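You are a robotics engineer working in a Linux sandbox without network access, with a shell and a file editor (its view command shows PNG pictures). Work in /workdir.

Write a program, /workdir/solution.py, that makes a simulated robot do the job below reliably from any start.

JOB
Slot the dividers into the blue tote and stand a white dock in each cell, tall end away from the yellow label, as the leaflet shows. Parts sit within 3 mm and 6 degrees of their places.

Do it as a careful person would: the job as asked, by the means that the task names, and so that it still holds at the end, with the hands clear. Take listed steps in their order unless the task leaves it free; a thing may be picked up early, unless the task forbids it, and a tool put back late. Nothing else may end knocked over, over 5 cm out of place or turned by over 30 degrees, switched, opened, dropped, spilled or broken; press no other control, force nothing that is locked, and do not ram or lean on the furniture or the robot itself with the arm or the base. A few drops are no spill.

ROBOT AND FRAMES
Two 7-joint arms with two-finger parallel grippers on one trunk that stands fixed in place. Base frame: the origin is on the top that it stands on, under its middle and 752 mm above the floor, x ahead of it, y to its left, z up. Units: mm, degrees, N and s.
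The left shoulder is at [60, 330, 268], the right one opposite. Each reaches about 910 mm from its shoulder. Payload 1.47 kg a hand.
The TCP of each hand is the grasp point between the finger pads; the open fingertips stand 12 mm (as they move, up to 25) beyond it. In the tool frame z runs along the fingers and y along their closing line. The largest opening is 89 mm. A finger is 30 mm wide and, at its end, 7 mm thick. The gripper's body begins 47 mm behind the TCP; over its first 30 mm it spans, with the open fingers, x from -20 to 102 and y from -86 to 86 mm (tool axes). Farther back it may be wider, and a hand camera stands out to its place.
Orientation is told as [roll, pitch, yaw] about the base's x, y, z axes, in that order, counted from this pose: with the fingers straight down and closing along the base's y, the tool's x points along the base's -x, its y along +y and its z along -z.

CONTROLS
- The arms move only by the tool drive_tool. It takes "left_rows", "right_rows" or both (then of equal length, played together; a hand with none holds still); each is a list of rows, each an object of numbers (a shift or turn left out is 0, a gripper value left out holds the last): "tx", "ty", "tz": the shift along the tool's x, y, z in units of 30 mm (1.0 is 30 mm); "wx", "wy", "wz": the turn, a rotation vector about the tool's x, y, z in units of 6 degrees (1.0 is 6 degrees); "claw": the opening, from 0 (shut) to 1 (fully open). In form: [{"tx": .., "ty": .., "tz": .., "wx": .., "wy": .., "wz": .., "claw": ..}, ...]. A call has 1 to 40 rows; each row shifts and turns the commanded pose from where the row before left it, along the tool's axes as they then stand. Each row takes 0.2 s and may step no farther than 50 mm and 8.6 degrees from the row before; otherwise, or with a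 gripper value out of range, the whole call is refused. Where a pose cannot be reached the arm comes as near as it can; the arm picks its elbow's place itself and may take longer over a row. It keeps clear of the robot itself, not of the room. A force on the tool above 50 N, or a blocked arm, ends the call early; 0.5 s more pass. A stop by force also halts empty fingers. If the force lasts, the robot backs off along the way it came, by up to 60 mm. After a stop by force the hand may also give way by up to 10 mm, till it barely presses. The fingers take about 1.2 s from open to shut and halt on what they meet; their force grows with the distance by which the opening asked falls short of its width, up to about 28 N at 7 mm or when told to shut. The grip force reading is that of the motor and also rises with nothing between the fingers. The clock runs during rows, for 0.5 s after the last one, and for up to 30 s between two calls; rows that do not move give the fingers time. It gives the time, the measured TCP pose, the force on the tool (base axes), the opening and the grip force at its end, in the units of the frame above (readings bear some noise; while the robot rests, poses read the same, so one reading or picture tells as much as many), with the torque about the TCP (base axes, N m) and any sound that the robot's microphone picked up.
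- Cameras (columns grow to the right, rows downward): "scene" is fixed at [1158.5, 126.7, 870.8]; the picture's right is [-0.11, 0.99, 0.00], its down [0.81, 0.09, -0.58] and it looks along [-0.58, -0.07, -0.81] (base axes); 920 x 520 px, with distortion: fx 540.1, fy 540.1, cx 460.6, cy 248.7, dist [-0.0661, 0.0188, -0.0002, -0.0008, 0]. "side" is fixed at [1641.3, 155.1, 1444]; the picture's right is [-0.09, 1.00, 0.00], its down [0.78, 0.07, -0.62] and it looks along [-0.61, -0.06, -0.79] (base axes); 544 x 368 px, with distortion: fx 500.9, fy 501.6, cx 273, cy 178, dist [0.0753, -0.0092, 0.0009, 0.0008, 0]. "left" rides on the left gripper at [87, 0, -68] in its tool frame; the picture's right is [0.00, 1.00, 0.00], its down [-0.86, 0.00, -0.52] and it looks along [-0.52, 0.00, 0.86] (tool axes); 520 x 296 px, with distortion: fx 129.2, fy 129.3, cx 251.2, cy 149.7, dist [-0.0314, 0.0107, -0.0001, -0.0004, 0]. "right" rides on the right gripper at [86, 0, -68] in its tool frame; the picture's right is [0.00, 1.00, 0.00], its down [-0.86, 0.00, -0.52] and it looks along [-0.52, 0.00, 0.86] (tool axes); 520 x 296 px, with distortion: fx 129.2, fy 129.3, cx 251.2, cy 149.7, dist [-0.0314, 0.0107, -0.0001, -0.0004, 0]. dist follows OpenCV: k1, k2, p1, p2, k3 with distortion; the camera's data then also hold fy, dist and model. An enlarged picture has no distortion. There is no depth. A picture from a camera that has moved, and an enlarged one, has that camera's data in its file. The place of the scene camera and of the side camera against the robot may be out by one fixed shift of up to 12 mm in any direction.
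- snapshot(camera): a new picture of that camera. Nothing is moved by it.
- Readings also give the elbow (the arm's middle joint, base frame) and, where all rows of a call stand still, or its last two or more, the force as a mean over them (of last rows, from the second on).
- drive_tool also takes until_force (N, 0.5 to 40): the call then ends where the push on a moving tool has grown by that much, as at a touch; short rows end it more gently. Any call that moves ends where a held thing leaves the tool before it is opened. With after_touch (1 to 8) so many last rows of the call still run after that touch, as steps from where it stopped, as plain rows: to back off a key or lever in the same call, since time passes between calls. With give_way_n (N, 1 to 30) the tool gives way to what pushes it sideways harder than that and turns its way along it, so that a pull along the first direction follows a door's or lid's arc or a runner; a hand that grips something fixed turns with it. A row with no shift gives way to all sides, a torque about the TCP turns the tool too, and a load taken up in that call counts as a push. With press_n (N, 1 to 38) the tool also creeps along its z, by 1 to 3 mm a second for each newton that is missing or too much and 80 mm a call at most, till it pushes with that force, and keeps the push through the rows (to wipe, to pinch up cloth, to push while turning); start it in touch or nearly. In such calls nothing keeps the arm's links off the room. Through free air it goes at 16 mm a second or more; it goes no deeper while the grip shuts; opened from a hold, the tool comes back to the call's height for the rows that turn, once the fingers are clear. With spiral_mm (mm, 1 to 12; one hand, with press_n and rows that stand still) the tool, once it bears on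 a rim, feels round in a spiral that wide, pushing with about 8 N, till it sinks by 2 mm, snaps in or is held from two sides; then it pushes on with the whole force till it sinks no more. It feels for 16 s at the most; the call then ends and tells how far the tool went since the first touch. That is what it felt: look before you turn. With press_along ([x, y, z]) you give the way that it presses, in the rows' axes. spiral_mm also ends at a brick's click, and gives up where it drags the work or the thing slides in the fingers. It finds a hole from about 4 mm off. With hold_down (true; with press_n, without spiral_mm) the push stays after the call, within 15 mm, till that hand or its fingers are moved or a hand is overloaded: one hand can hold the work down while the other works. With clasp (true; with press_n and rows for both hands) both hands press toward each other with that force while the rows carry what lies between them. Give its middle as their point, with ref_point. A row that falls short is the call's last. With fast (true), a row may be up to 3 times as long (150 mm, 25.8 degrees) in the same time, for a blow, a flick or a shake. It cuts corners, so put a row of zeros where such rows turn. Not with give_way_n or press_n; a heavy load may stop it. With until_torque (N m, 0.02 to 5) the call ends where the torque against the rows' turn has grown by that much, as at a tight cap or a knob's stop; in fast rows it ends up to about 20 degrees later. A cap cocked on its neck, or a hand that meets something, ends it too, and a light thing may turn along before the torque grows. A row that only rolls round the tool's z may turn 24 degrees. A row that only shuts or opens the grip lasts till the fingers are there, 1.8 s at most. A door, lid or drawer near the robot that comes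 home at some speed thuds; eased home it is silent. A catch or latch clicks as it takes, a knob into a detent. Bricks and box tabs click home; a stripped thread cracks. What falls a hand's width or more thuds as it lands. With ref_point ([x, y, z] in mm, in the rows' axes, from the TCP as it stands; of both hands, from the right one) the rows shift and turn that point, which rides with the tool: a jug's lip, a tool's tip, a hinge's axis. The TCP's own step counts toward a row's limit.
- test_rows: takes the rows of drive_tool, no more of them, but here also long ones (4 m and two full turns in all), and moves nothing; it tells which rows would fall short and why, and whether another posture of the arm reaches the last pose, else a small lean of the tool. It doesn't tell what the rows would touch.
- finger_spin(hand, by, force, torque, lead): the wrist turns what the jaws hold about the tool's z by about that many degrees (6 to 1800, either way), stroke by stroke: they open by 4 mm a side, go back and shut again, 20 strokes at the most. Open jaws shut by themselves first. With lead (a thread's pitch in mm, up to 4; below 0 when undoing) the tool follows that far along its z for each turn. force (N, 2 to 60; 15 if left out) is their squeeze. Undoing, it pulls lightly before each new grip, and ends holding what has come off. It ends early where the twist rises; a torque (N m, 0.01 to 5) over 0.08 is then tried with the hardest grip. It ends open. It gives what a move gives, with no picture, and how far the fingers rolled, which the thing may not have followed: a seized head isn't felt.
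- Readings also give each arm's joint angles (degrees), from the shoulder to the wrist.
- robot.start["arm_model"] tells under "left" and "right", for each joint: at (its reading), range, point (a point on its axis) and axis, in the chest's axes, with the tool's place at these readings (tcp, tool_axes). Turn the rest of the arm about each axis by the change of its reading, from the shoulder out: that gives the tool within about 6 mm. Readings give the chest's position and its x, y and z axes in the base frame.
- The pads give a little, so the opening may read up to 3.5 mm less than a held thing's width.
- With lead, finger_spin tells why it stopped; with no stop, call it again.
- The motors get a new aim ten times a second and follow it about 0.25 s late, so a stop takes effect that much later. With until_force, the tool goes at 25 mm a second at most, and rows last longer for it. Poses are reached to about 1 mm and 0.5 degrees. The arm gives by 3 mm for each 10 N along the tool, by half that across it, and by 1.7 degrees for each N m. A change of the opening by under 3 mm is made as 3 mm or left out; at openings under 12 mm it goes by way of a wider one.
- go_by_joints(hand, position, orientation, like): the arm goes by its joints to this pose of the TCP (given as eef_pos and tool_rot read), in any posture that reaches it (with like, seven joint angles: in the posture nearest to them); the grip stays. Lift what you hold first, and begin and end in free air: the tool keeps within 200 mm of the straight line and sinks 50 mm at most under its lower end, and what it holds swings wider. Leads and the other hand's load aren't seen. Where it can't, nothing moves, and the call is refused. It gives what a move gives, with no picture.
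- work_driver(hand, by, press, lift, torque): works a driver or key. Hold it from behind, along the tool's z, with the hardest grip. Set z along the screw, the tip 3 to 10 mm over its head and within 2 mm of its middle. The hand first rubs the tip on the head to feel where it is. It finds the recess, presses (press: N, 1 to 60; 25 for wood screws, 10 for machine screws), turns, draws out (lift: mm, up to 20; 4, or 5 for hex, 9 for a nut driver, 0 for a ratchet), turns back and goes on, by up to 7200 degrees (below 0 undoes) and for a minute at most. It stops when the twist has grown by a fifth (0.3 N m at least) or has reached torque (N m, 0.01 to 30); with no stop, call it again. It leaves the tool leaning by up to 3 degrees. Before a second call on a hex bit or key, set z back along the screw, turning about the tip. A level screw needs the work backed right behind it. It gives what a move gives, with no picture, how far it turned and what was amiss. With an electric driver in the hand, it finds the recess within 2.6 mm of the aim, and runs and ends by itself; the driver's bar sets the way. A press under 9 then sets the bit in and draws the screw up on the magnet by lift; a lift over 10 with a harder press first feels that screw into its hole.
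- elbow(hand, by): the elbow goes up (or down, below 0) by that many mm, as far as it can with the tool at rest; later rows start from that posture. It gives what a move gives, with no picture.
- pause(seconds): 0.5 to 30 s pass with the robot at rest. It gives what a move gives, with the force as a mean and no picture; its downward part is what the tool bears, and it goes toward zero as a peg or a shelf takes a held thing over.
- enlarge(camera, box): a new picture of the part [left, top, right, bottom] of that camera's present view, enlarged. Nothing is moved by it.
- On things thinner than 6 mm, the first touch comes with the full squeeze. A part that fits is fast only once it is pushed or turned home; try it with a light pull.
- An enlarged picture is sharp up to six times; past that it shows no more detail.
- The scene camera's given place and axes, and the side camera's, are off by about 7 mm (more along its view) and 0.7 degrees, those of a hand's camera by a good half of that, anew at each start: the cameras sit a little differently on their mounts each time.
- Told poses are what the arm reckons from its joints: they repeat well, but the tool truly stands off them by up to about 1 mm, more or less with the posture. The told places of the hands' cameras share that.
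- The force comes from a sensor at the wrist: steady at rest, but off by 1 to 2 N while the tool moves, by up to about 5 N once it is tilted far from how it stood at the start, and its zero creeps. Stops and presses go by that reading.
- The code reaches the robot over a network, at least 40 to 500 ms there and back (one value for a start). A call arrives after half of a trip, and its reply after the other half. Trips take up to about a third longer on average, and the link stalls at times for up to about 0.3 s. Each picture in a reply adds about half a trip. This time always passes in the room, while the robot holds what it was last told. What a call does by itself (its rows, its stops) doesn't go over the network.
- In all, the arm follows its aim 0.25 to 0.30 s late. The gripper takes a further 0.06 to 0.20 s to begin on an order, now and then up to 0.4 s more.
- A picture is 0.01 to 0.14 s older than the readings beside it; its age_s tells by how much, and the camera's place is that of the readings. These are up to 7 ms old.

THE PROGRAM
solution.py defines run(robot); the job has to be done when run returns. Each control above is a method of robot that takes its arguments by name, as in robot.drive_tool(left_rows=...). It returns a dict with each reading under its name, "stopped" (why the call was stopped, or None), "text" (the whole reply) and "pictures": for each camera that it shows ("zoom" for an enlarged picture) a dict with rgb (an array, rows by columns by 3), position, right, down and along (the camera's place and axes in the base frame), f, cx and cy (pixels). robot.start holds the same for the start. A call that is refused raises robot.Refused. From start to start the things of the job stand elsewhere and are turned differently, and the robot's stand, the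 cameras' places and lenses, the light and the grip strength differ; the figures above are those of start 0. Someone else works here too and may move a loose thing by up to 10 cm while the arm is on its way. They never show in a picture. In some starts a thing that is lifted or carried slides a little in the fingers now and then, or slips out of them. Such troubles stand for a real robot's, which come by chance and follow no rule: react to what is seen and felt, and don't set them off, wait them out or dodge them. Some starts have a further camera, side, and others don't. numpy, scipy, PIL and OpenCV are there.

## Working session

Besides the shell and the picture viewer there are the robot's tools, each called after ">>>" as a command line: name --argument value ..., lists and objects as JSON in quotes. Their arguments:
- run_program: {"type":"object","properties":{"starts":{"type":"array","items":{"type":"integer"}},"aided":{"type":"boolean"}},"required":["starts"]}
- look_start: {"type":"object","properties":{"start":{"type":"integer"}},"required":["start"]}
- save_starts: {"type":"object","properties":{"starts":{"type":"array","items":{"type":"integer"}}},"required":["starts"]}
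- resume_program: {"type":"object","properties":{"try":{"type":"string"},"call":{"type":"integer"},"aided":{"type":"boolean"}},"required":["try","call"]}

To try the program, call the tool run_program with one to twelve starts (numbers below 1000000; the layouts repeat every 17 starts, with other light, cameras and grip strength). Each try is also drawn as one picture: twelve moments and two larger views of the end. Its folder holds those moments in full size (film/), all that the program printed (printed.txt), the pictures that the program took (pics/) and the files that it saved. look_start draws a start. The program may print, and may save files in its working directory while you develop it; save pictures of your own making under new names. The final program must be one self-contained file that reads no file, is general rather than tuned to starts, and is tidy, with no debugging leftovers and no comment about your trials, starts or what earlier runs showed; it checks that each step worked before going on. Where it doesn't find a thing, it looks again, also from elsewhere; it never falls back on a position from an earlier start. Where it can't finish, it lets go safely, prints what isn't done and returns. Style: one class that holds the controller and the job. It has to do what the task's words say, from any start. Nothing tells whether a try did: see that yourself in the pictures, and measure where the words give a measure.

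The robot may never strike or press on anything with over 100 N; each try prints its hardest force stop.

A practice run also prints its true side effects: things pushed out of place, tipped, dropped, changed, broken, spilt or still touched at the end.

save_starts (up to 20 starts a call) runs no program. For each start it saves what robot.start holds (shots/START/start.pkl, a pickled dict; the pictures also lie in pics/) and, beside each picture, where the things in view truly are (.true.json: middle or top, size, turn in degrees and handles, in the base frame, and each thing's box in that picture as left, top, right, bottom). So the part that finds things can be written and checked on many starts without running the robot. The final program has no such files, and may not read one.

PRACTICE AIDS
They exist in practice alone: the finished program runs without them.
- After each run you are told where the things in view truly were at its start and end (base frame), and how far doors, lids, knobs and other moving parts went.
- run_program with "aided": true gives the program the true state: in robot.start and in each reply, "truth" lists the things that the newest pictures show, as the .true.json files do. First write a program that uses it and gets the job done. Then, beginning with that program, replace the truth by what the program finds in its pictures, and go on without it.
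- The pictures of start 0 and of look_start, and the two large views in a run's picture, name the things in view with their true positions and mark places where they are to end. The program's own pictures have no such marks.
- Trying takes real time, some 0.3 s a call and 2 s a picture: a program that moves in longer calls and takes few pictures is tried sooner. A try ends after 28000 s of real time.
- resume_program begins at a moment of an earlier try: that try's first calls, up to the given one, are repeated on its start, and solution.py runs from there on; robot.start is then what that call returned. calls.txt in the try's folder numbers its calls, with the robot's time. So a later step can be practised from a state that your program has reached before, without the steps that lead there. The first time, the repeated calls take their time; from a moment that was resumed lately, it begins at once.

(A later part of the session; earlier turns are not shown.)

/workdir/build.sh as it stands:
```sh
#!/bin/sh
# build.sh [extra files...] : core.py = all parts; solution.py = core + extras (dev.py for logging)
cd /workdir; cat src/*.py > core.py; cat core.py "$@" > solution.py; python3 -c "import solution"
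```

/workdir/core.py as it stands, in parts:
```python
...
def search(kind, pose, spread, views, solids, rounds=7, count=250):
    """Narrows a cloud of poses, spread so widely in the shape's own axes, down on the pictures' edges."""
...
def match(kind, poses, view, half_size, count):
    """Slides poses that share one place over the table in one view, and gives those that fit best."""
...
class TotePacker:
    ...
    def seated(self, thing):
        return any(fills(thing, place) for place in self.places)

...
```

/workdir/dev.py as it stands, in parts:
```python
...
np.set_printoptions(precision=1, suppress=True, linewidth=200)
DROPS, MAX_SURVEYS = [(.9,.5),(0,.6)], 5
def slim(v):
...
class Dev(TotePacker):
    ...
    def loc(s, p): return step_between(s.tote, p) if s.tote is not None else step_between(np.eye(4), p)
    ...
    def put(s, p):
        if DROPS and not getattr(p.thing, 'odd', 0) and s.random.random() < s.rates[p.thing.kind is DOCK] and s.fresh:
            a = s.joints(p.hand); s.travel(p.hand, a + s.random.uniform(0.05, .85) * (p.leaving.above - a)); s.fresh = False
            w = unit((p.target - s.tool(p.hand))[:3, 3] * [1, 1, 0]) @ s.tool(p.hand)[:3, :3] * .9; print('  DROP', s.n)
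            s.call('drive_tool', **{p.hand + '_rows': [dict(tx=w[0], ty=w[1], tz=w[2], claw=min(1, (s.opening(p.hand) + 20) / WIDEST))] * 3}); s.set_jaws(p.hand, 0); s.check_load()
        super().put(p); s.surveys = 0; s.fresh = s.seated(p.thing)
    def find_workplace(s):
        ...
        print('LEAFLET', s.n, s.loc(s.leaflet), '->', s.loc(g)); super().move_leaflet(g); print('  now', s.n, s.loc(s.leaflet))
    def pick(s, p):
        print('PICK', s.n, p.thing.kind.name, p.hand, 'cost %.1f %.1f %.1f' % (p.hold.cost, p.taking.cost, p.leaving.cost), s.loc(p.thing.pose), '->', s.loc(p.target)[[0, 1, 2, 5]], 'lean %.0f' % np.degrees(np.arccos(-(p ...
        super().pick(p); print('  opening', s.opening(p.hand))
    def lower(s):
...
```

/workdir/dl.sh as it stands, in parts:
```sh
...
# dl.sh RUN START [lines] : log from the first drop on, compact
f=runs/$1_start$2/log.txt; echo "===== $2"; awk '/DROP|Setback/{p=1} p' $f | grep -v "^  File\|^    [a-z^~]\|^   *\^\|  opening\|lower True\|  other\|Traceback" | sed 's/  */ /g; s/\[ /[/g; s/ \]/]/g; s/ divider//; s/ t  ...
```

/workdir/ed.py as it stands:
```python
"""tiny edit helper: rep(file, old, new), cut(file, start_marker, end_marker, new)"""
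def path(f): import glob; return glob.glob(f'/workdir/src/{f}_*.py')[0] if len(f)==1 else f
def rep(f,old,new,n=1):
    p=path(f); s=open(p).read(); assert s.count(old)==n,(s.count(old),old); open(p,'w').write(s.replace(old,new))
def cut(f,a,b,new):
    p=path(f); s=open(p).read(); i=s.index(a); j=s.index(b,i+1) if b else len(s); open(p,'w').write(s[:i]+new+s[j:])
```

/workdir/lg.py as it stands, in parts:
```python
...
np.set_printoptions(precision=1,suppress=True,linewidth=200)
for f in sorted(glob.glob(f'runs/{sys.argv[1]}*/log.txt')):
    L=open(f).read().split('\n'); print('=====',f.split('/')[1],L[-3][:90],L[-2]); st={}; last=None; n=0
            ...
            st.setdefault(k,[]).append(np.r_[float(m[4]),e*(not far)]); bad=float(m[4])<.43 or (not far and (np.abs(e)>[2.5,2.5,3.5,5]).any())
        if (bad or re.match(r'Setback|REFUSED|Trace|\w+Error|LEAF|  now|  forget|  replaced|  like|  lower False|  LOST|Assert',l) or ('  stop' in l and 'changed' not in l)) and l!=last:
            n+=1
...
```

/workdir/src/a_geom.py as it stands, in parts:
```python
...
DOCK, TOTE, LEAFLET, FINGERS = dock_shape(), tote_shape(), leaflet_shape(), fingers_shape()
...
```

```bash
cd /workdir && python3 - <<'E'
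from ed import *
rep('dev.py',"super().put(p); s.surveys = 0; s.fresh = s.seated(p.thing)","super().put(p); s.surveys = 0; s.fresh = s.seated(p.thing); print('  SEATED' if s.fresh else '  UNSEATED', s.loc(p.thing.pose))")
rep('dev.py',"if DROPS and not getattr(p.thing, 'odd', 0) and","if DROPS and any(p.thing is t for t in s.first) and")
rep('dev.py',"    def pick(s, p):\n","    def pick(s, p):\n        s.first = getattr(s, 'first', list(s.things))\n")
rep('dev.py','[(.9,.5),(0,.6)], 5','[(.7,.3),(0.3,.5)], 6')
E
./build.sh dev.py
cat > dg.py <<'E'
"""one line per trouble episode: dg.py RUN"""
import sys,glob,re,numpy as np
for f in sorted(glob.glob(f'runs/{sys.argv[1]}*/log.txt')):
    L=open(f).read().split('\n'); print('\n==',f.split('/')[1][9:],'L%d'%(int(f.split('/')[1][9:])%17),L[-3][:60],L[-2][4:],end=''); ep=lost=False; n=0
    for l in L:
        m=re.match(r'(?:PICK|SURVEY|LEAFLET|  stop|  DROP) (\d+)',l); n=m[1] if m else n; o=''
        if 'DROP' in l or (not ep and re.match('Setback|  lower False|REFUSED|  stop.*(passed|blocked)',l)): print('\n ',n,end=''); ep=lost=True
        if not ep: continue
        if 'DROP' in l: o='DROP'
        elif l.startswith('Setback'): o='!'+re.sub('(a|no) (\w+)( divider)? ',r'\2:',l[9:])[:18].replace(' ','_')
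        elif l.startswith('SURVEY'): o='S' if 'True' in l else 's'
        elif 'LOST' in l and lost: o=re.sub(r"\.0|[\[\]',()]|white|long |cross",'',l[7:]).replace('  ',' ').join('<>'); lost=False
        elif 'adopt' in l:
            m=re.search(r'ERR \[(.*?)\] yaw (\S+) tilt (\d+)/(\d+)',l); tl=int(m[4]) if 'cross' not in l else 180-int(m[4])
            if np.abs(np.array(m[1].split(),float)).max()>5 or abs(int(m[3])-tl)>15 or abs(float(m[2]))>15: o='?'+l.split()[1]
        elif l.startswith('PICK'): m=re.search(r'lean (\S+) w (\S+)',l); o=f'P{n}:{float(m[2]):.0f}/{m[1]}'; lost=True
        elif 'lower False' in l: o='stuck'
        elif re.match('  stop.*(passed|blocked)',l): o='FORCE'+n
        elif re.match('REFUSED|LEAFLET|  replaced',l): o=l.split()[0]
        elif '  SEATED' in l: o='OK'; ep=False
        if o: print('',o,end='')
print()
E
```

```text
(no output)
```

>>> run_program --starts '[208,209,210,211,212,213,214,215]' --aided true

```text
start 208: the program ran to its end; ended at 461 s after 269 calls; force stops 0; side effects: none; picture: runs/023_start208/film.png
truly, at the start (base frame, mm): long divider middle [359.0, 72.0, 21.0], turned 50.0 degrees; long divider middle [330.0, 97.0, 21.0], turned 50.0 degrees; long divider middle [301.0, 121.0, 21.0], turned 50.0 degrees; cross divider middle [669.0, 438.0, 21.0], turned 50.0 degrees; cross divider middle [640.0, 463.0, 21.0], turned 50.0 degrees; white charging dock middle [525.0, 27.0, 28.0], turned 54.0 degrees; white charging dock middle [473.0, -34.0, 28.0], turned 49.0 degrees; white charging dock middle [446.0, -116.0, 28.0], turned -9.0 degrees; white charging dock middle [457.0, 84.0, 28.0], turned 53.0 degrees; white charging dock middle [408.0, 25.0, 28.0], turned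 51.0 degrees; white charging dock middle [349.0, -42.0, 28.0], turned 14.0 degrees; white charging dock middle [741.0, 282.0, 28.0], turned 51.0 degrees; white charging dock middle [788.0, 324.0, 28.0], turned 39.0 degrees; white charging dock middle [883.0, 393.0, 28.0], turned -89.0 degrees; white charging dock middle [674.0, 339.0, 28.0], turned 53.0 degrees; white charging dock middle [723.0, 397.0, 28.0], turned 48.0 degrees
truly, at the end (base frame, mm): long divider middle [530.0, 175.0, 25.0], turned 140.0 degrees; long divider middle [563.0, 214.0, 25.0], turned 140.0 degrees; long divider middle [596.0, 253.0, 25.0], turned 140.0 degrees; cross divider middle [686.0, 324.0, 48.0], turned 51.0 degrees; cross divider middle [535.0, 237.0, 25.0], turned 50.0 degrees; white charging dock middle [525.0, 27.0, 28.0], turned 54.0 degrees; white charging dock middle [473.0, -34.0, 28.0], turned 49.0 degrees; white charging dock middle [446.0, -116.0, 28.0], turned -9.0 degrees; white charging dock middle [457.0, 84.0, 28.0], turned 53.0 degrees; white charging dock middle [408.0, 25.0, 28.0], turned 51.0 degrees; white charging dock middle [349.0, -42.0, 28.0], turned 14.0 degrees; white charging dock middle [741.0, 282.0, 28.0], turned 51.0 degrees; white charging dock middle [788.0, 324.0, 28.0], turned 39.0 degrees; white charging dock middle [883.0, 393.0, 28.0], turned -89.0 degrees; white charging dock middle [674.0, 339.0, 28.0], turned 53.0 degrees; white charging dock middle [753.0, 401.0, 28.0], turned 45.0 degrees

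start 209: the program ran to its end; ended at 2298 s after 1230 calls; force stops 0; side effects: none; picture: runs/023_start209/film.png
truly, at the start (base frame, mm): long divider middle [358.0, 35.0, 17.0], turned 38.0 degrees; long divider middle [335.0, 65.0, 17.0], turned 38.0 degrees; long divider middle [311.0, 95.0, 17.0], turned 38.0 degrees; cross divider middle [736.0, 331.0, 17.0], turned 38.0 degrees; cross divider middle [712.0, 361.0, 17.0], turned 38.0 degrees; white charging dock middle [512.0, -43.0, 24.0], turned 43.0 degrees; white charging dock middle [449.0, -92.0, 24.0], turned 38.0 degrees; white charging dock middle [382.0, -176.0, 24.0], turned 56.0 degrees; white charging dock middle [457.0, 26.0, 24.0], turned 42.0 degrees; white charging dock middle [397.0, -21.0, 24.0], turned 39.0 degrees; white charging dock middle [337.0, -68.0, 24.0], turned 35.0 degrees; white charging dock middle [775.0, 163.0, 24.0], turned 39.0 degrees; white charging dock middle [859.0, 157.0, 22.0], turned 33.0 degrees; white charging dock middle [702.0, 415.0, 24.0], turned 105.0 degrees; white charging dock middle [721.0, 233.0, 24.0], turned 42.0 degrees; white charging dock middle [780.0, 279.0, 24.0], turned 36.0 degrees
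truly, at the end (base frame, mm): long divider middle [546.0, 100.0, 21.0], turned 128.0 degrees; long divider middle [587.0, 132.0, 21.0], turned 128.0 degrees; long divider middle [627.0, 164.0, 21.0], turned -52.0 degrees; cross divider middle [609.0, 103.0, 21.0], turned 38.0 degrees; cross divider middle [564.0, 161.0, 21.0], turned 38.0 degrees; white charging dock middle [565.0, 117.0, 28.0], turned 39.0 degrees; white charging dock middle [560.0, 207.0, 28.0], turned 39.0 degrees; white charging dock middle [480.0, 144.0, 28.0], turned 39.0 degrees; white charging dock middle [524.0, 85.0, 28.0], turned 39.0 degrees; white charging dock middle [602.0, 239.0, 28.0], turned 39.0 degrees; white charging dock middle [520.0, 175.0, 28.0], turned 39.0 degrees; white charging dock middle [792.0, 187.0, 19.0], turned -144.0 degrees; white charging dock middle [860.0, 156.0, 22.0], turned 34.0 degrees; white charging dock middle [607.0, 149.0, 28.0], turned 39.0 degrees; white charging dock middle [646.0, 181.0, 28.0], turned 38.0 degrees; white charging dock middle [570.0, 27.0, 28.0], turned 38.0 degrees

start 210: the program ran to its end; ended at 1114 s after 748 calls; force stops 0; side effects: none; picture: runs/023_start210/film.png
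truly, at the start (base frame, mm): long divider middle [340.0, 42.0, 22.0], turned 42.0 degrees; long divider middle [315.0, 71.0, 22.0], turned 42.0 degrees; long divider middle [290.0, 99.0, 22.0], turned 42.0 degrees; cross divider middle [699.0, 361.0, 22.0], turned 42.0 degrees; cross divider middle [674.0, 389.0, 22.0], turned 42.0 degrees; white charging dock middle [498.0, -26.0, 29.0], turned 46.0 degrees; white charging dock middle [461.0, -97.0, 29.0], turned 33.0 degrees; white charging dock middle [384.0, -127.0, 29.0], turned 45.0 degrees; white charging dock middle [440.0, 40.0, 29.0], turned 45.0 degrees; white charging dock middle [382.0, -11.0, 29.0], turned 43.0 degrees; white charging dock middle [325.0, -62.0, 29.0], turned 39.0 degrees; white charging dock middle [786.0, 137.0, 26.0], turned 10.0 degrees; white charging dock middle [805.0, 246.0, 29.0], turned 45.0 degrees; white charging dock middle [864.0, 298.0, 29.0], turned 46.0 degrees; white charging dock middle [691.0, 262.0, 29.0], turned 45.0 degrees; white charging dock middle [747.0, 312.0, 29.0], turned 39.0 degrees
truly, at the end (base frame, mm): long divider middle [523.0, 119.0, 26.0], turned 132.0 degrees; long divider middle [562.0, 154.0, 26.0], turned 132.0 degrees; long divider middle [600.0, 187.0, 26.0], turned 132.0 degrees; cross divider middle [586.0, 126.0, 26.0], turned 42.0 degrees; cross divider middle [537.0, 181.0, 26.0], turned 42.0 degrees; white charging dock middle [503.0, 103.0, 33.0], turned 43.0 degrees; white charging dock middle [532.0, 226.0, 33.0], turned 43.0 degrees; white charging dock middle [552.0, 48.0, 33.0], turned 42.0 degrees; white charging dock middle [570.0, 261.0, 33.0], turned 42.0 degrees; white charging dock middle [493.0, 192.0, 33.0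], turned 42.0 degrees; white charging dock middle [454.0, 158.0, 33.0], turned 43.0 degrees; white charging dock middle [629.0, 117.0, 33.0], turned 41.0 degrees; white charging dock middle [618.0, 206.0, 33.0], turned 41.0 degrees; white charging dock middle [756.0, 264.0, 25.0], turned -150.0 degrees; white charging dock middle [542.0, 136.0, 33.0], turned 43.0 degrees; white charging dock middle [581.0, 171.0, 33.0], turned 42.0 degrees

start 211: the program ran to its end; ended at 503 s after 302 calls; force stops 0; side effects: none; picture: runs/023_start211/film.png
truly, at the start (base frame, mm): long divider middle [368.0, 115.0, 25.0], turned 50.0 degrees; long divider middle [339.0, 139.0, 25.0], turned 50.0 degrees; long divider middle [310.0, 164.0, 25.0], turned 50.0 degrees; cross divider middle [678.0, 481.0, 25.0], turned 50.0 degrees; cross divider middle [649.0, 506.0, 25.0], turned 50.0 degrees; white charging dock middle [561.0, 64.0, 33.0], turned -122.0 degrees; white charging dock middle [483.0, 9.0, 33.0], turned 49.0 degrees; white charging dock middle [436.0, -46.0, 33.0], turned 53.0 degrees; white charging dock middle [467.0, 126.0, 33.0], turned 54.0 degrees; white charging dock middle [417.0, 68.0, 33.0], turned 51.0 degrees; white charging dock middle [368.0, 10.0, 33.0], turned 47.0 degrees; white charging dock middle [750.0, 325.0, 33.0], turned 51.0 degrees; white charging dock middle [799.0, 383.0, 33.0], turned 53.0 degrees; white charging dock middle [849.0, 443.0, 33.0], turned 54.0 degrees; white charging dock middle [683.0, 383.0, 33.0], turned 53.0 degrees; white charging dock middle [732.0, 440.0, 33.0], turned 48.0 degrees
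truly, at the end (base frame, mm): long divider middle [572.0, 257.0, 29.0], turned 140.0 degrees; long divider middle [539.0, 218.0, 29.0], turned -40.0 degrees; long divider middle [606.0, 296.0, 29.0], turned 140.0 degrees; cross divider middle [646.0, 275.0, 49.0], turned 50.0 degrees; cross divider middle [544.0, 280.0, 29.0], turned 50.0 degrees; white charging dock middle [561.0, 64.0, 33.0], turned -122.0 degrees; white charging dock middle [483.0, 9.0, 33.0], turned 49.0 degrees; white charging dock middle [436.0, -46.0, 33.0], turned 53.0 degrees; white charging dock middle [467.0, 126.0, 33.0], turned 54.0 degrees; white charging dock middle [417.0, 68.0, 33.0], turned 51.0 degrees; white charging dock middle [368.0, 10.0, 33.0], turned 47.0 degrees; white charging dock middle [750.0, 325.0, 33.0], turned 51.0 degrees; white charging dock middle [799.0, 383.0, 33.0], turned 53.0 degrees; white charging dock middle [849.0, 443.0, 33.0], turned 54.0 degrees; white charging dock middle [683.0, 383.0, 33.0], turned 53.0 degrees; white charging dock middle [732.0, 440.0, 33.0], turned 48.0 degrees

start 212: the program ran to its end; ended at 836 s after 504 calls; force stops 0; side effects: none; picture: runs/023_start212/film.png
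truly, at the start (base frame, mm): long divider middle [402.0, 35.0, 19.0], turned 48.0 degrees; long divider middle [373.0, 60.0, 19.0], turned 48.0 degrees; long divider middle [345.0, 85.0, 19.0], turned 48.0 degrees; cross divider middle [723.0, 391.0, 19.0], turned 48.0 degrees; cross divider middle [694.0, 417.0, 19.0], turned 48.0 degrees; white charging dock middle [582.0, 3.0, 26.0], turned -136.0 degrees; white charging dock middle [513.0, -75.0, 26.0], turned 48.0 degrees; white charging dock middle [465.0, -128.0, 26.0], turned 51.0 degrees; white charging dock middle [483.0, 57.0, 26.0], turned -26.0 degrees; white charging dock middle [450.0, -14.0, 26.0], turned 49.0 degrees; white charging dock middle [399.0, -70.0, 26.0], turned 45.0 degrees; white charging dock middle [790.0, 233.0, 26.0], turned 49.0 degrees; white charging dock middle [854.0, 265.0, 26.0], turned -122.0 degrees; white charging dock middle [916.0, 330.0, 26.0], turned -2.0 degrees; white charging dock middle [725.0, 292.0, 26.0], turned 51.0 degrees; white charging dock middle [775.0, 348.0, 26.0], turned 46.0 degrees
truly, at the end (base frame, mm): long divider middle [577.0, 132.0, 23.0], turned 138.0 degrees; long divider middle [611.0, 171.0, 23.0], turned 138.0 degrees; long divider middle [645.0, 209.0, 23.0], turned 138.0 degrees; cross divider middle [639.0, 146.0, 23.0], turned 48.0 degrees; cross divider middle [584.0, 194.0, 23.0], turned 48.0 degrees; white charging dock middle [582.0, 3.0, 26.0], turned -136.0 degrees; white charging dock middle [513.0, -75.0, 26.0], turned 48.0 degrees; white charging dock middle [537.0, 201.0, 30.0], turned 48.0 degrees; white charging dock middle [518.0, 33.0, 26.0], turned -29.0 degrees; white charging dock middle [393.0, 18.0,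 22.0], turned 164.0 degrees; white charging dock middle [503.0, 163.0, 30.0], turned 49.0 degrees; white charging dock middle [790.0, 233.0, 26.0], turned 49.0 degrees; white charging dock middle [854.0, 265.0, 26.0], turned -122.0 degrees; white charging dock middle [916.0, 330.0, 26.0], turned -2.0 degrees; white charging dock middle [725.0, 292.0, 26.0], turned 51.0 degrees; white charging dock middle [775.0, 348.0, 26.0], turned 46.0 degrees

start 213: the program ran to its end; ended at 405 s after 205 calls; force stops 0; side effects: none; picture: runs/023_start213/film.png
truly, at the start (base frame, mm): long divider middle [464.0, -200.0, 23.0], turned 89.0 degrees; long divider middle [426.0, -199.0, 23.0], turned 89.0 degrees; long divider middle [388.0, -198.0, 23.0], turned 89.0 degrees; cross divider middle [473.0, 280.0, 23.0], turned 89.0 degrees; cross divider middle [435.0, 281.0, 23.0], turned 89.0 degrees; white charging dock middle [621.0, -130.0, 30.0], turned 93.0 degrees; white charging dock middle [619.0, -209.0, 30.0], turned 89.0 degrees; white charging dock middle [620.0, -330.0, 28.0], turned -44.0 degrees; white charging dock middle [533.0, -128.0, 30.0], turned 93.0 degrees; white charging dock middle [532.0, -205.0, 30.0], turned 90.0 degrees; white charging dock middle [530.0, -281.0, 30.0], turned 86.0 degrees; white charging dock middle [668.0, 209.0, 29.0], turned 96.0 degrees; white charging dock middle [651.0, 287.0, 30.0], turned -63.0 degrees; white charging dock middle [661.0, 375.0, 30.0], turned -139.0 degrees; white charging dock middle [539.0, 207.0, 30.0], turned 92.0 degrees; white charging dock middle [552.0, 286.0, 30.0], turned 169.0 degrees
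truly, at the end (base frame, mm): long divider middle [533.0, 39.0, 27.0], turned 179.0 degrees; long divider middle [448.0, -184.0, 14.0], turned 89.0 degrees; long divider middle [534.0, 90.0, 27.0], turned 179.0 degrees; cross divider middle [473.0, 280.0, 23.0], turned 89.0 degrees; cross divider middle [435.0, 281.0, 23.0], turned 89.0 degrees; white charging dock middle [621.0, -130.0, 30.0], turned 93.0 degrees; white charging dock middle [620.0, -209.0, 30.0], turned 89.0 degrees; white charging dock middle [620.0, -330.0, 28.0], turned -44.0 degrees; white charging dock middle [533.0, -128.0, 30.0], turned 93.0 degrees; white charging dock middle [532.0, -205.0, 30.0], turned 90.0 degrees; white charging dock middle [530.0, -281.0, 30.0], turned 86.0 degrees; white charging dock middle [668.0, 209.0, 29.0], turned 96.0 degrees; white charging dock middle [651.0, 287.0, 30.0], turned -63.0 degrees; white charging dock middle [661.0, 375.0, 30.0], turned -139.0 degrees; white charging dock middle [539.0, 207.0, 30.0], turned 92.0 degrees; white charging dock middle [552.0, 286.0, 30.0], turned 169.0 degrees

start 214: the program ran to its end; ended at 1006 s after 622 calls; force stops 0; side effects: none; picture: runs/023_start214/film.png
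truly, at the start (base frame, mm): long divider middle [270.0, 98.0, 20.0], turned 41.0 degrees; long divider middle [245.0, 127.0, 20.0], turned 41.0 degrees; long divider middle [220.0, 156.0, 20.0], turned 41.0 degrees; cross divider middle [633.0, 413.0, 20.0], turned 41.0 degrees; cross divider middle [608.0, 442.0, 20.0], turned 41.0 degrees; white charging dock middle [428.0, 28.0, 27.0], turned 45.0 degrees; white charging dock middle [367.0, -24.0, 27.0], turned 41.0 degrees; white charging dock middle [313.0, -71.0, 27.0], turned 44.0 degrees; white charging dock middle [370.0, 95.0, 27.0], turned 45.0 degrees; white charging dock middle [312.0, 45.0, 27.0], turned 42.0 degrees; white charging dock middle [254.0, -5.0, 27.0], turned 38.0 degrees; white charging dock middle [663.0, 238.0, 27.0], turned 28.0 degrees; white charging dock middle [737.0, 298.0, 27.0], turned 44.0 degrees; white charging dock middle [803.0, 336.0, 27.0], turned -124.0 degrees; white charging dock middle [623.0, 315.0, 27.0], turned 44.0 degrees; white charging dock middle [679.0, 364.0, 27.0], turned 39.0 degrees
truly, at the end (base frame, mm): long divider middle [455.0, 174.0, 24.0], turned 131.0 degrees; long divider middle [494.0, 208.0, 24.0], turned 131.0 degrees; long divider middle [533.0, 242.0, 24.0], turned 131.0 degrees; cross divider middle [518.0, 181.0, 24.0], turned 41.0 degrees; cross divider middle [470.0, 236.0, 24.0], turned 41.0 degrees; white charging dock middle [474.0, 193.0, 31.0], turned 41.0 degrees; white charging dock middle [435.0, 158.0, 31.0], turned 41.0 degrees; white charging dock middle [387.0, 213.0, 31.0], turned 41.0 degrees; white charging dock middle [504.0, 315.0, 31.0], turned 42.0 degrees; white charging dock middle [465.0, 281.0, 31.0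], turned 41.0 degrees; white charging dock middle [425.0, 248.0, 31.0], turned 42.0 degrees; white charging dock middle [550.0, 260.0, 31.0], turned 42.0 degrees; white charging dock middle [521.0, 137.0, 31.0], turned 41.0 degrees; white charging dock middle [600.0, 202.0, 31.0], turned 41.0 degrees; white charging dock middle [513.0, 226.0, 31.0], turned 41.0 degrees; white charging dock middle [485.0, 100.0, 31.0], turned 40.0 degrees

start 215: the program ran to its end; ended at 1035 s after 503 calls; force stops 0; side effects: none; picture: runs/023_start215/film.png
truly, at the start (base frame, mm): long divider middle [381.0, 61.0, 17.0], turned 47.0 degrees; long divider middle [353.0, 86.0, 17.0], turned 47.0 degrees; long divider middle [325.0, 112.0, 17.0], turned 47.0 degrees; cross divider middle [708.0, 411.0, 17.0], turned 47.0 degrees; cross divider middle [680.0, 437.0, 17.0], turned 47.0 degrees; white charging dock middle [544.0, 7.0, 24.0], turned 51.0 degrees; white charging dock middle [495.0, -69.0, 24.0], turned 52.0 degrees; white charging dock middle [428.0, -157.0, 22.0], turned -40.0 degrees; white charging dock middle [480.0, 67.0, 24.0], turned 51.0 degrees; white charging dock middle [428.0, 11.0, 24.0], turned 48.0 degrees; white charging dock middle [368.0, -30.0, 24.0], turned -112.0 degrees; white charging dock middle [810.0, 233.0, 23.0], turned 59.0 degrees; white charging dock middle [825.0, 307.0, 24.0], turned 50.0 degrees; white charging dock middle [878.0, 364.0, 24.0], turned 51.0 degrees; white charging dock middle [709.0, 312.0, 24.0], turned 50.0 degrees; white charging dock middle [760.0, 367.0, 24.0], turned 45.0 degrees
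truly, at the end (base frame, mm): long divider middle [556.0, 154.0, 21.0], turned 137.0 degrees; long divider middle [591.0, 192.0, 21.0], turned 137.0 degrees; long divider middle [626.0, 229.0, 21.0], turned 137.0 degrees; cross divider middle [617.0, 166.0, 21.0], turned 47.0 degrees; cross divider middle [564.0, 217.0, 21.0], turned 47.0 degrees; white charging dock middle [554.0, 263.0, 28.0], turned 48.0 degrees; white charging dock middle [519.0, 224.0, 28.0], turned 47.0 degrees; white charging dock middle [483.0, 188.0, 28.0], turned 46.0 degrees; white charging dock middle [470.0, 62.0, 24.0], turned 60.0 degrees; white charging dock middle [477.0, 114.0, 19.0], turned -139.0 degrees; white charging dock middle [516.0, -23.0, 31.0], turned -164.0 degrees; white charging dock middle [810.0, 233.0, 23.0], turned 59.0 degrees; white charging dock middle [825.0, 307.0, 24.0], turned 50.0 degrees; white charging dock middle [878.0, 364.0, 24.0], turned 51.0 degrees; white charging dock middle [589.0, 299.0, 28.0], turned 47.0 degrees; white charging dock middle [760.0, 367.0, 24.0], turned 45.0 degrees
```

```bash
cd /workdir && python3 dg.py 023
```

```text
== 208 L4 AssertionError calls 269 t 460.4 real 623 cpu 135 rss 281
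  112 !long:slipped_out. S <160 > P127:2/0 OK
  196 DROP !cross:slipped_out. S <219 266 -24 23 -5 0> P212:34/5 !cross:could_not_be S <271 266 -24 23 -5 0> s s s s
== 209 L5 AssertionError calls 1230 t 2298.1 real 2472 cpu 706 rss 594
  53 DROP !long:slipped_out. S <152 > P70:34/16 P98:2/46 OK
  138 DROP !long:slipped_out. S <202 > P155:34/19 P182:2/44 REFUSED !the_right_arm_fell S <254 > P218:2/43 !long:could_not_be_ S <303 > P248:2/42 REFUSED !the_right_arm_fell S <350 > P284:2/43 !long:could_not_be_ S <403 > P314:2/42 !long:could_not_be_ S <454 > P346:2/42 REFUSED !the_right_arm_fell S <502 > P381:34/15 P414:2/44 REFUSED !the_right_arm_fell S <555 > P450:2/43 !long:could_not_be_ S <606 > P480:2/42 !long:could_not_be_ S <655 > P511:2/42 REFUSED !the_right_arm_fell S <701 > P547:2/43 REFUSED !the_right_arm_fell S <747 > P582:34/16 P610:2/44 !long:could_not_be_ S <802 > P641:2/42 REFUSED !the_right_arm_fell S <848 > P677:34/14 P704:2/44 REFUSED OK
  771 DROP !cross:slipped_out. S <910 > P787:2/1 OK
  907 DROP !dock:slipped_out. S <955 > P923:35/10 OK
  1167 !dock:slipped_out. S <1032 195 -84 18 178 99> s s s s s
== 210 L6 AssertionError calls 748 t 1113.8 real 1365 cpu 308 rss 534
  81 DROP !long:slipped_out. S <154 > P97:2/3 OK
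  247 DROP !dock:slipped_out. S <199 > P264:35/0 OK
  381 DROP !dock:slipped_out. S <243 > P397:35/53 OK
  687 DROP !dock:slipped_out. S <322 218 -46 19 168 99> s s s s s
== 211 L7 AssertionError calls 302 t 502.9 real 710 cpu 148 rss 280
  79 DROP !long:slipped_out. S <158 > P95:2/0 OK
  217 DROP !cross:slipped_out. S <225 > P233:34/2 !cross:could_not_be S <279 62 -43 40 0 90> !cross:can_be_taken S s s ?dock !cross:can_be_taken S ?dock
== 212 L8 AssertionError calls 504 t 835.5 real 1035 cpu 189 rss 310
  110 DROP !long:slipped_out. S <164 > P126:34/2 P154:2/46 REFUSED !the_right_arm_fell S <221 > P190:2/46 !long:could_not_be_ S <273 > P218:2/45 OK
  270 stuck stuck OK
  306 DROP !cross:slipped_out. S <334 > P322:2/1 OK
  359 DROP !dock:slipped_out. S <360 > P376:35/0 OK
  443 DROP !dock:slipped_out. S <396 -259 61 19 116 99> s s s s s
== 213 L9 AssertionError calls 205 t 405.0 real 749 cpu 246 rss 283
  85 DROP !long:slipped_out. S <166 > P101:2/0 OK
  101 !long:can_be_taken. S s s ?dock <383 > !long:can_be_taken. S ?dock s ?long P188:2/5 !long:is_not_where_ S <606 > !long:can_be_taken.
== 214 L10 The tote is packed. calls 622 t 1006.2 real 1076 cpu 162 rss 499
  51 !long:slipped_out. S <152 > P65:2/7 OK
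  417 !dock:slipped_out. S <228 > P432:35/52 OK
== 215 L11 AssertionError calls 503 t 1033.0 real 1311 cpu 384 rss 550
  127 DROP !cross:slipped_out. S <173 > P143:34/3 !cross:did_not_stay S <227 > P184:2/2 OK
  221 DROP !cross:slipped_out. S <281 > P237:2/1 OK
  302 DROP !dock:slipped_out. S ?dock <331 -208 -36 42 151 54> P318:35/0 OK
  386 DROP !dock:slipped_out. S <380 -208 -35 42 152 55> P402:35/0 OK
  441 DROP !dock:slipped_out. S <429 -177 -2 24 13 0 -135 28 19 174 99 -208 -94 31 149 95> s s s s s/workdir/dg.py:10: SyntaxWarning: invalid escape sequence '\w'
  elif l.startswith('Setback'): o='!'+re.sub('(a|no) (\w+)( divider)? ',r'\2:',l[9:])[:18].replace(' ','_')
```

```bash
cd /workdir && sed -i "s/re.sub('(a|no)/re.sub(r'(a|no)/" dg.py; c() { sed 's/  */ /g; s/\[ /[/g; s/ \]/]/g; s/ divider//; s/ t [0-9.]* real.*//; s/alt [0-9.]* //' | grep -v "other\|anchor" | cut -c1-${1:-140}; }; grep -B2 -A9 "^PICK 212" runs/023_start208/log.txt | c; echo; grep -A5 "^PICK 182\|^PICK 218" runs/023_start209/log.txt | c 330; grep REFUSED runs/023_start212/log.txt | c 330; echo; grep -B2 -A10 "^PICK 233" runs/023_start211/log.txt | c; echo; grep -A6 "DROP 85" runs/023_start213/log.txt | c;  grep "adopt" runs/023_start213/log.txt runs/023_start211/log.txt -h | awk '$3<0.53 || $4<0.53&&$3=="divider"' | c; echo;  grep -A7 "^PICK 143" runs/023_start215/log.txt | c; grep -B4 -A8 -m1 "lower False" runs/023_start212/log.txt | c
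```

```text
 adopt cross 0.85 [161.5 -8.8 45.1 94. -1.1 2.7] ERR [0.4 0.2 0.3] yaw -0.4 tilt 94/84
 LOST 219 [('white', [266.0, -24.0, 23.0, -5.0], 0)]
PICK 212 cross left cost -1.4 5.0 0.0 [161.5 -8.8 45.1 94. -1.1 2.7] -> [0. 0. 40.6 -0.] lean 5 w 34
 fit 220 pick cross 0.79 moved [0.6 -0. 0.1 -0. 0. -0.] ERR [1. 0. 0.3] yaw -0.4 tilt 94/84
 stop 219 drive_tool stopped in row 2 (left hand): the held thing left the tool; [0.2 -0.2 1.8]
 forget cross [162.1 -8.9 45.1 94. -1.1 2.7]
Setback: a cross could not be gripped.
SURVEY 221 [132.5 -17.5 136.5] True real 436
 adopt cross 0.85 [163.4 -23. 43.8 93.6 0.2 2.2] ERR [-0.1 -0.4 1.1] yaw 0.1 tilt 94/85
 forget dock [242.8 -3.5 23.5 -0. 0. -3.5]
 LOST 271 [('white', [266.0, -24.0, 23.0, -5.0], 0)]
SURVEY 235 [-250. 10. 0.] False real 548

PICK 182 long right cost 20.0 0.0 1.3 [0.2 -0.3 40.5 89. -0.2 -0.1] -> [0. 0. 21. 90.] lean 44 w 2.4
 fit 207 pick long 0.81 moved [-0.1 -0. -1.5 -0. 0.2 0.] ERR [-0.6 1. 0.6] yaw 0.1 tilt 89/90
 opening 2.2
REFUSED 196 go_by_joints it found no way there; nothing moved
Setback: the right arm fell short of its goal.
 stop 198 drive_tool stopped in row 16 (right hand): the force on the tool change [-0.3 0. 0.1]
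--
PICK 218 long right cost 30.0 0.0 1.3 [-4.2 -4.4 40.3 87.5 8.5 8.8] -> [0. 0. 21. 90.] lean 43 w 2.4
 fit 255 pick long 0.81 moved [0.7 0. -1.3 0. 0.1 0.] ERR [0.1 0.9 0.3] yaw 0.4 tilt 88/90
 stop 227 drive_tool stopped in row 2 (right hand): the held thing left the tool; [-0.5 -0.2 -0.5]
 forget long [-3.8 -3. 40.2 87.5 8.6 8.9]
Setback: a long could not be gripped.
SURVEY 231 [-51.8 -78.5 109.9] True real 518
REFUSED 168 go_by_joints it found no way there; nothing moved

 adopt cross 0.83 [60.7 -44.3 39.2 88.6 -1.1 1.] ERR [-1.3 -1.2 -0.7] yaw -0.5 tilt 89/90
 LOST 225 []
PICK 233 cross left cost -4.8 6.6 0.0 [60.7 -44.3 39.2 88.6 -1.1 1.] -> [-0. 0. 40.6 0.] lean 2 w 34
 fit 226 pick cross 0.79 moved [1.4 0. -1.2 0. 0.2 -0.] ERR [0.1 0. -0.6] yaw -0.4 tilt 89/90
 stop 239 drive_tool stopped in row 14 (left hand): the force on the tool changed [-0.5 -0.4 0.2]
 forget cross [62.1 -43.1 39.2 88.6 -1. 1.1]
Setback: a cross could not be gripped.
SURVEY 241 [84.5 -41. 130.9] True real 540
 adopt cross 0.81 [-0.8 38.3 21. -0. 0. -0.5] ERR [-0.4 0.5 1.1] yaw -0.9 tilt 0/180
 LOST 279 [('cross', [62.0, -43.0, 40.0, 0.0], 90)]
Setback: no cross can be taken.

 DROP 85
 forget long [-238.3 103.2 12.1 -0.6 -0.6 -0.4]
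Setback: a long slipped out.
SURVEY 87 [-158.8 59.8 109.5] True real 138
 adopt long 0.79 [-223.7 81.7 7.9 56.9 -0.5 -0.1] ERR [0.2 0. -1.] yaw 0.0 tilt 57/61
 LOST 166 []
PICK 101 long right cost -2.0 6.6 0.0 [-239.3 65.9 17. 0. 0. -0.4] -> [0. 0. 21. 90.] lean 0 w 2.4
 adopt long 0.47 [-223.2 67. 25.4 5.4 -0.5 -0.4] ERR [0.8 -14.7 17.5] yaw -0.1 tilt 5/63
 adopt dock 0.50 [243.7 -3.9 23.5 0. -0. -2.3] ERR [0.3 -2.4 -0.3] yaw -0.8 tilt 0/0

PICK 143 cross left cost -3.1 0.0 5.9 [24.8 19.7 40.7 87.4 -0.3 0.5] -> [-0. 0. 40.6 -0.] lean 3 w 34
 fit 174 pick cross 0.77 moved [1.3 -0. 0.6 -0. -0.5 0.] ERR [1.3 0.1 0.9] yaw -0.4 tilt 87/90
 opening 33.5
 fit 175 line_up cross 0.77 moved [-1.3 -0.2 -0.6 0.2 0.1 0.1] ERR [0. 1.9 0.3] yaw -0.2 tilt 90/87
 fit 176 line_up cross 0.77 moved [0.1 -0.6 -0.1 0.2 -0. -0.] ERR [0.1 1.8 0.2] yaw -0.2 tilt 90/87
 lower True [0.1 -0.3 -1.] opening 33.5 [1.2 0.2 1.9]
 fit 177 put cross 0.17 moved [-0. -0.3 3.2 -0.1 0.1 0.6] ERR [-0.2 -3.2 3.5] yaw -0.0 tilt 90/180
 forget cross [-0. 0. 40.6 90. 0. -0.]
 opening 2.3
 fit 279 line_up cross 0.52 moved [-3.5 -0.5 -1.5 -0.1 -0. -0.] ERR [0.2 -0.4 -1.2] yaw 0.1 tilt 0/180
 fit 280 line_up cross 0.52 moved [-0.4 0.3 -0.2 -0.1 -0. 0.] ERR [0.3 -0.9 -0.3] yaw 0.1 tilt 0/180
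 stop 270 drive_tool stopped in row 13 (left hand): the force on the tool changed [0.1 -0.3 -0.1]
 lower False [0.2 0.4 43.8] opening 2.3 [0.5 -0.1 -0.2]
 fit 281 line_up cross 0.53 moved [0.1 0.8 0.5 0.1 -0.1 0.1] ERR [0. 0.1 -0.8] yaw 0.7 tilt 0/180
 fit 282 line_up cross 0.53 moved [0.4 0. 0. 0. 0. -0.] ERR [0.5 0.9 -1.] yaw 0.2 tilt 0/180
 stop 283 drive_tool stopped in row 13 (left hand): the force on the tool changed [-0.3 -0.2 0.3]
 lower False [-0.1 0.1 43.6] opening 2.3 [0.2 -0.4 -0.3]
 fit 283 line_up cross 0.52 moved [-0.3 -0. -0.2 0.2 0.1 0.1] ERR [0.2 1.2 -1.1] yaw 0.3 tilt 0/180
 lower True [-0.5 0.1 -1.3] opening 2.3 [-2. 2.3 1.3]
 fit 284 put cross 0.65 moved [2.5 -0.5 -0. 0. -0. -0.1] ERR [3.1 0.4 0.9] yaw 0.1 tilt 0/180
 SEATED [2.5 36.2 21. 0. -0. -0.1]
```

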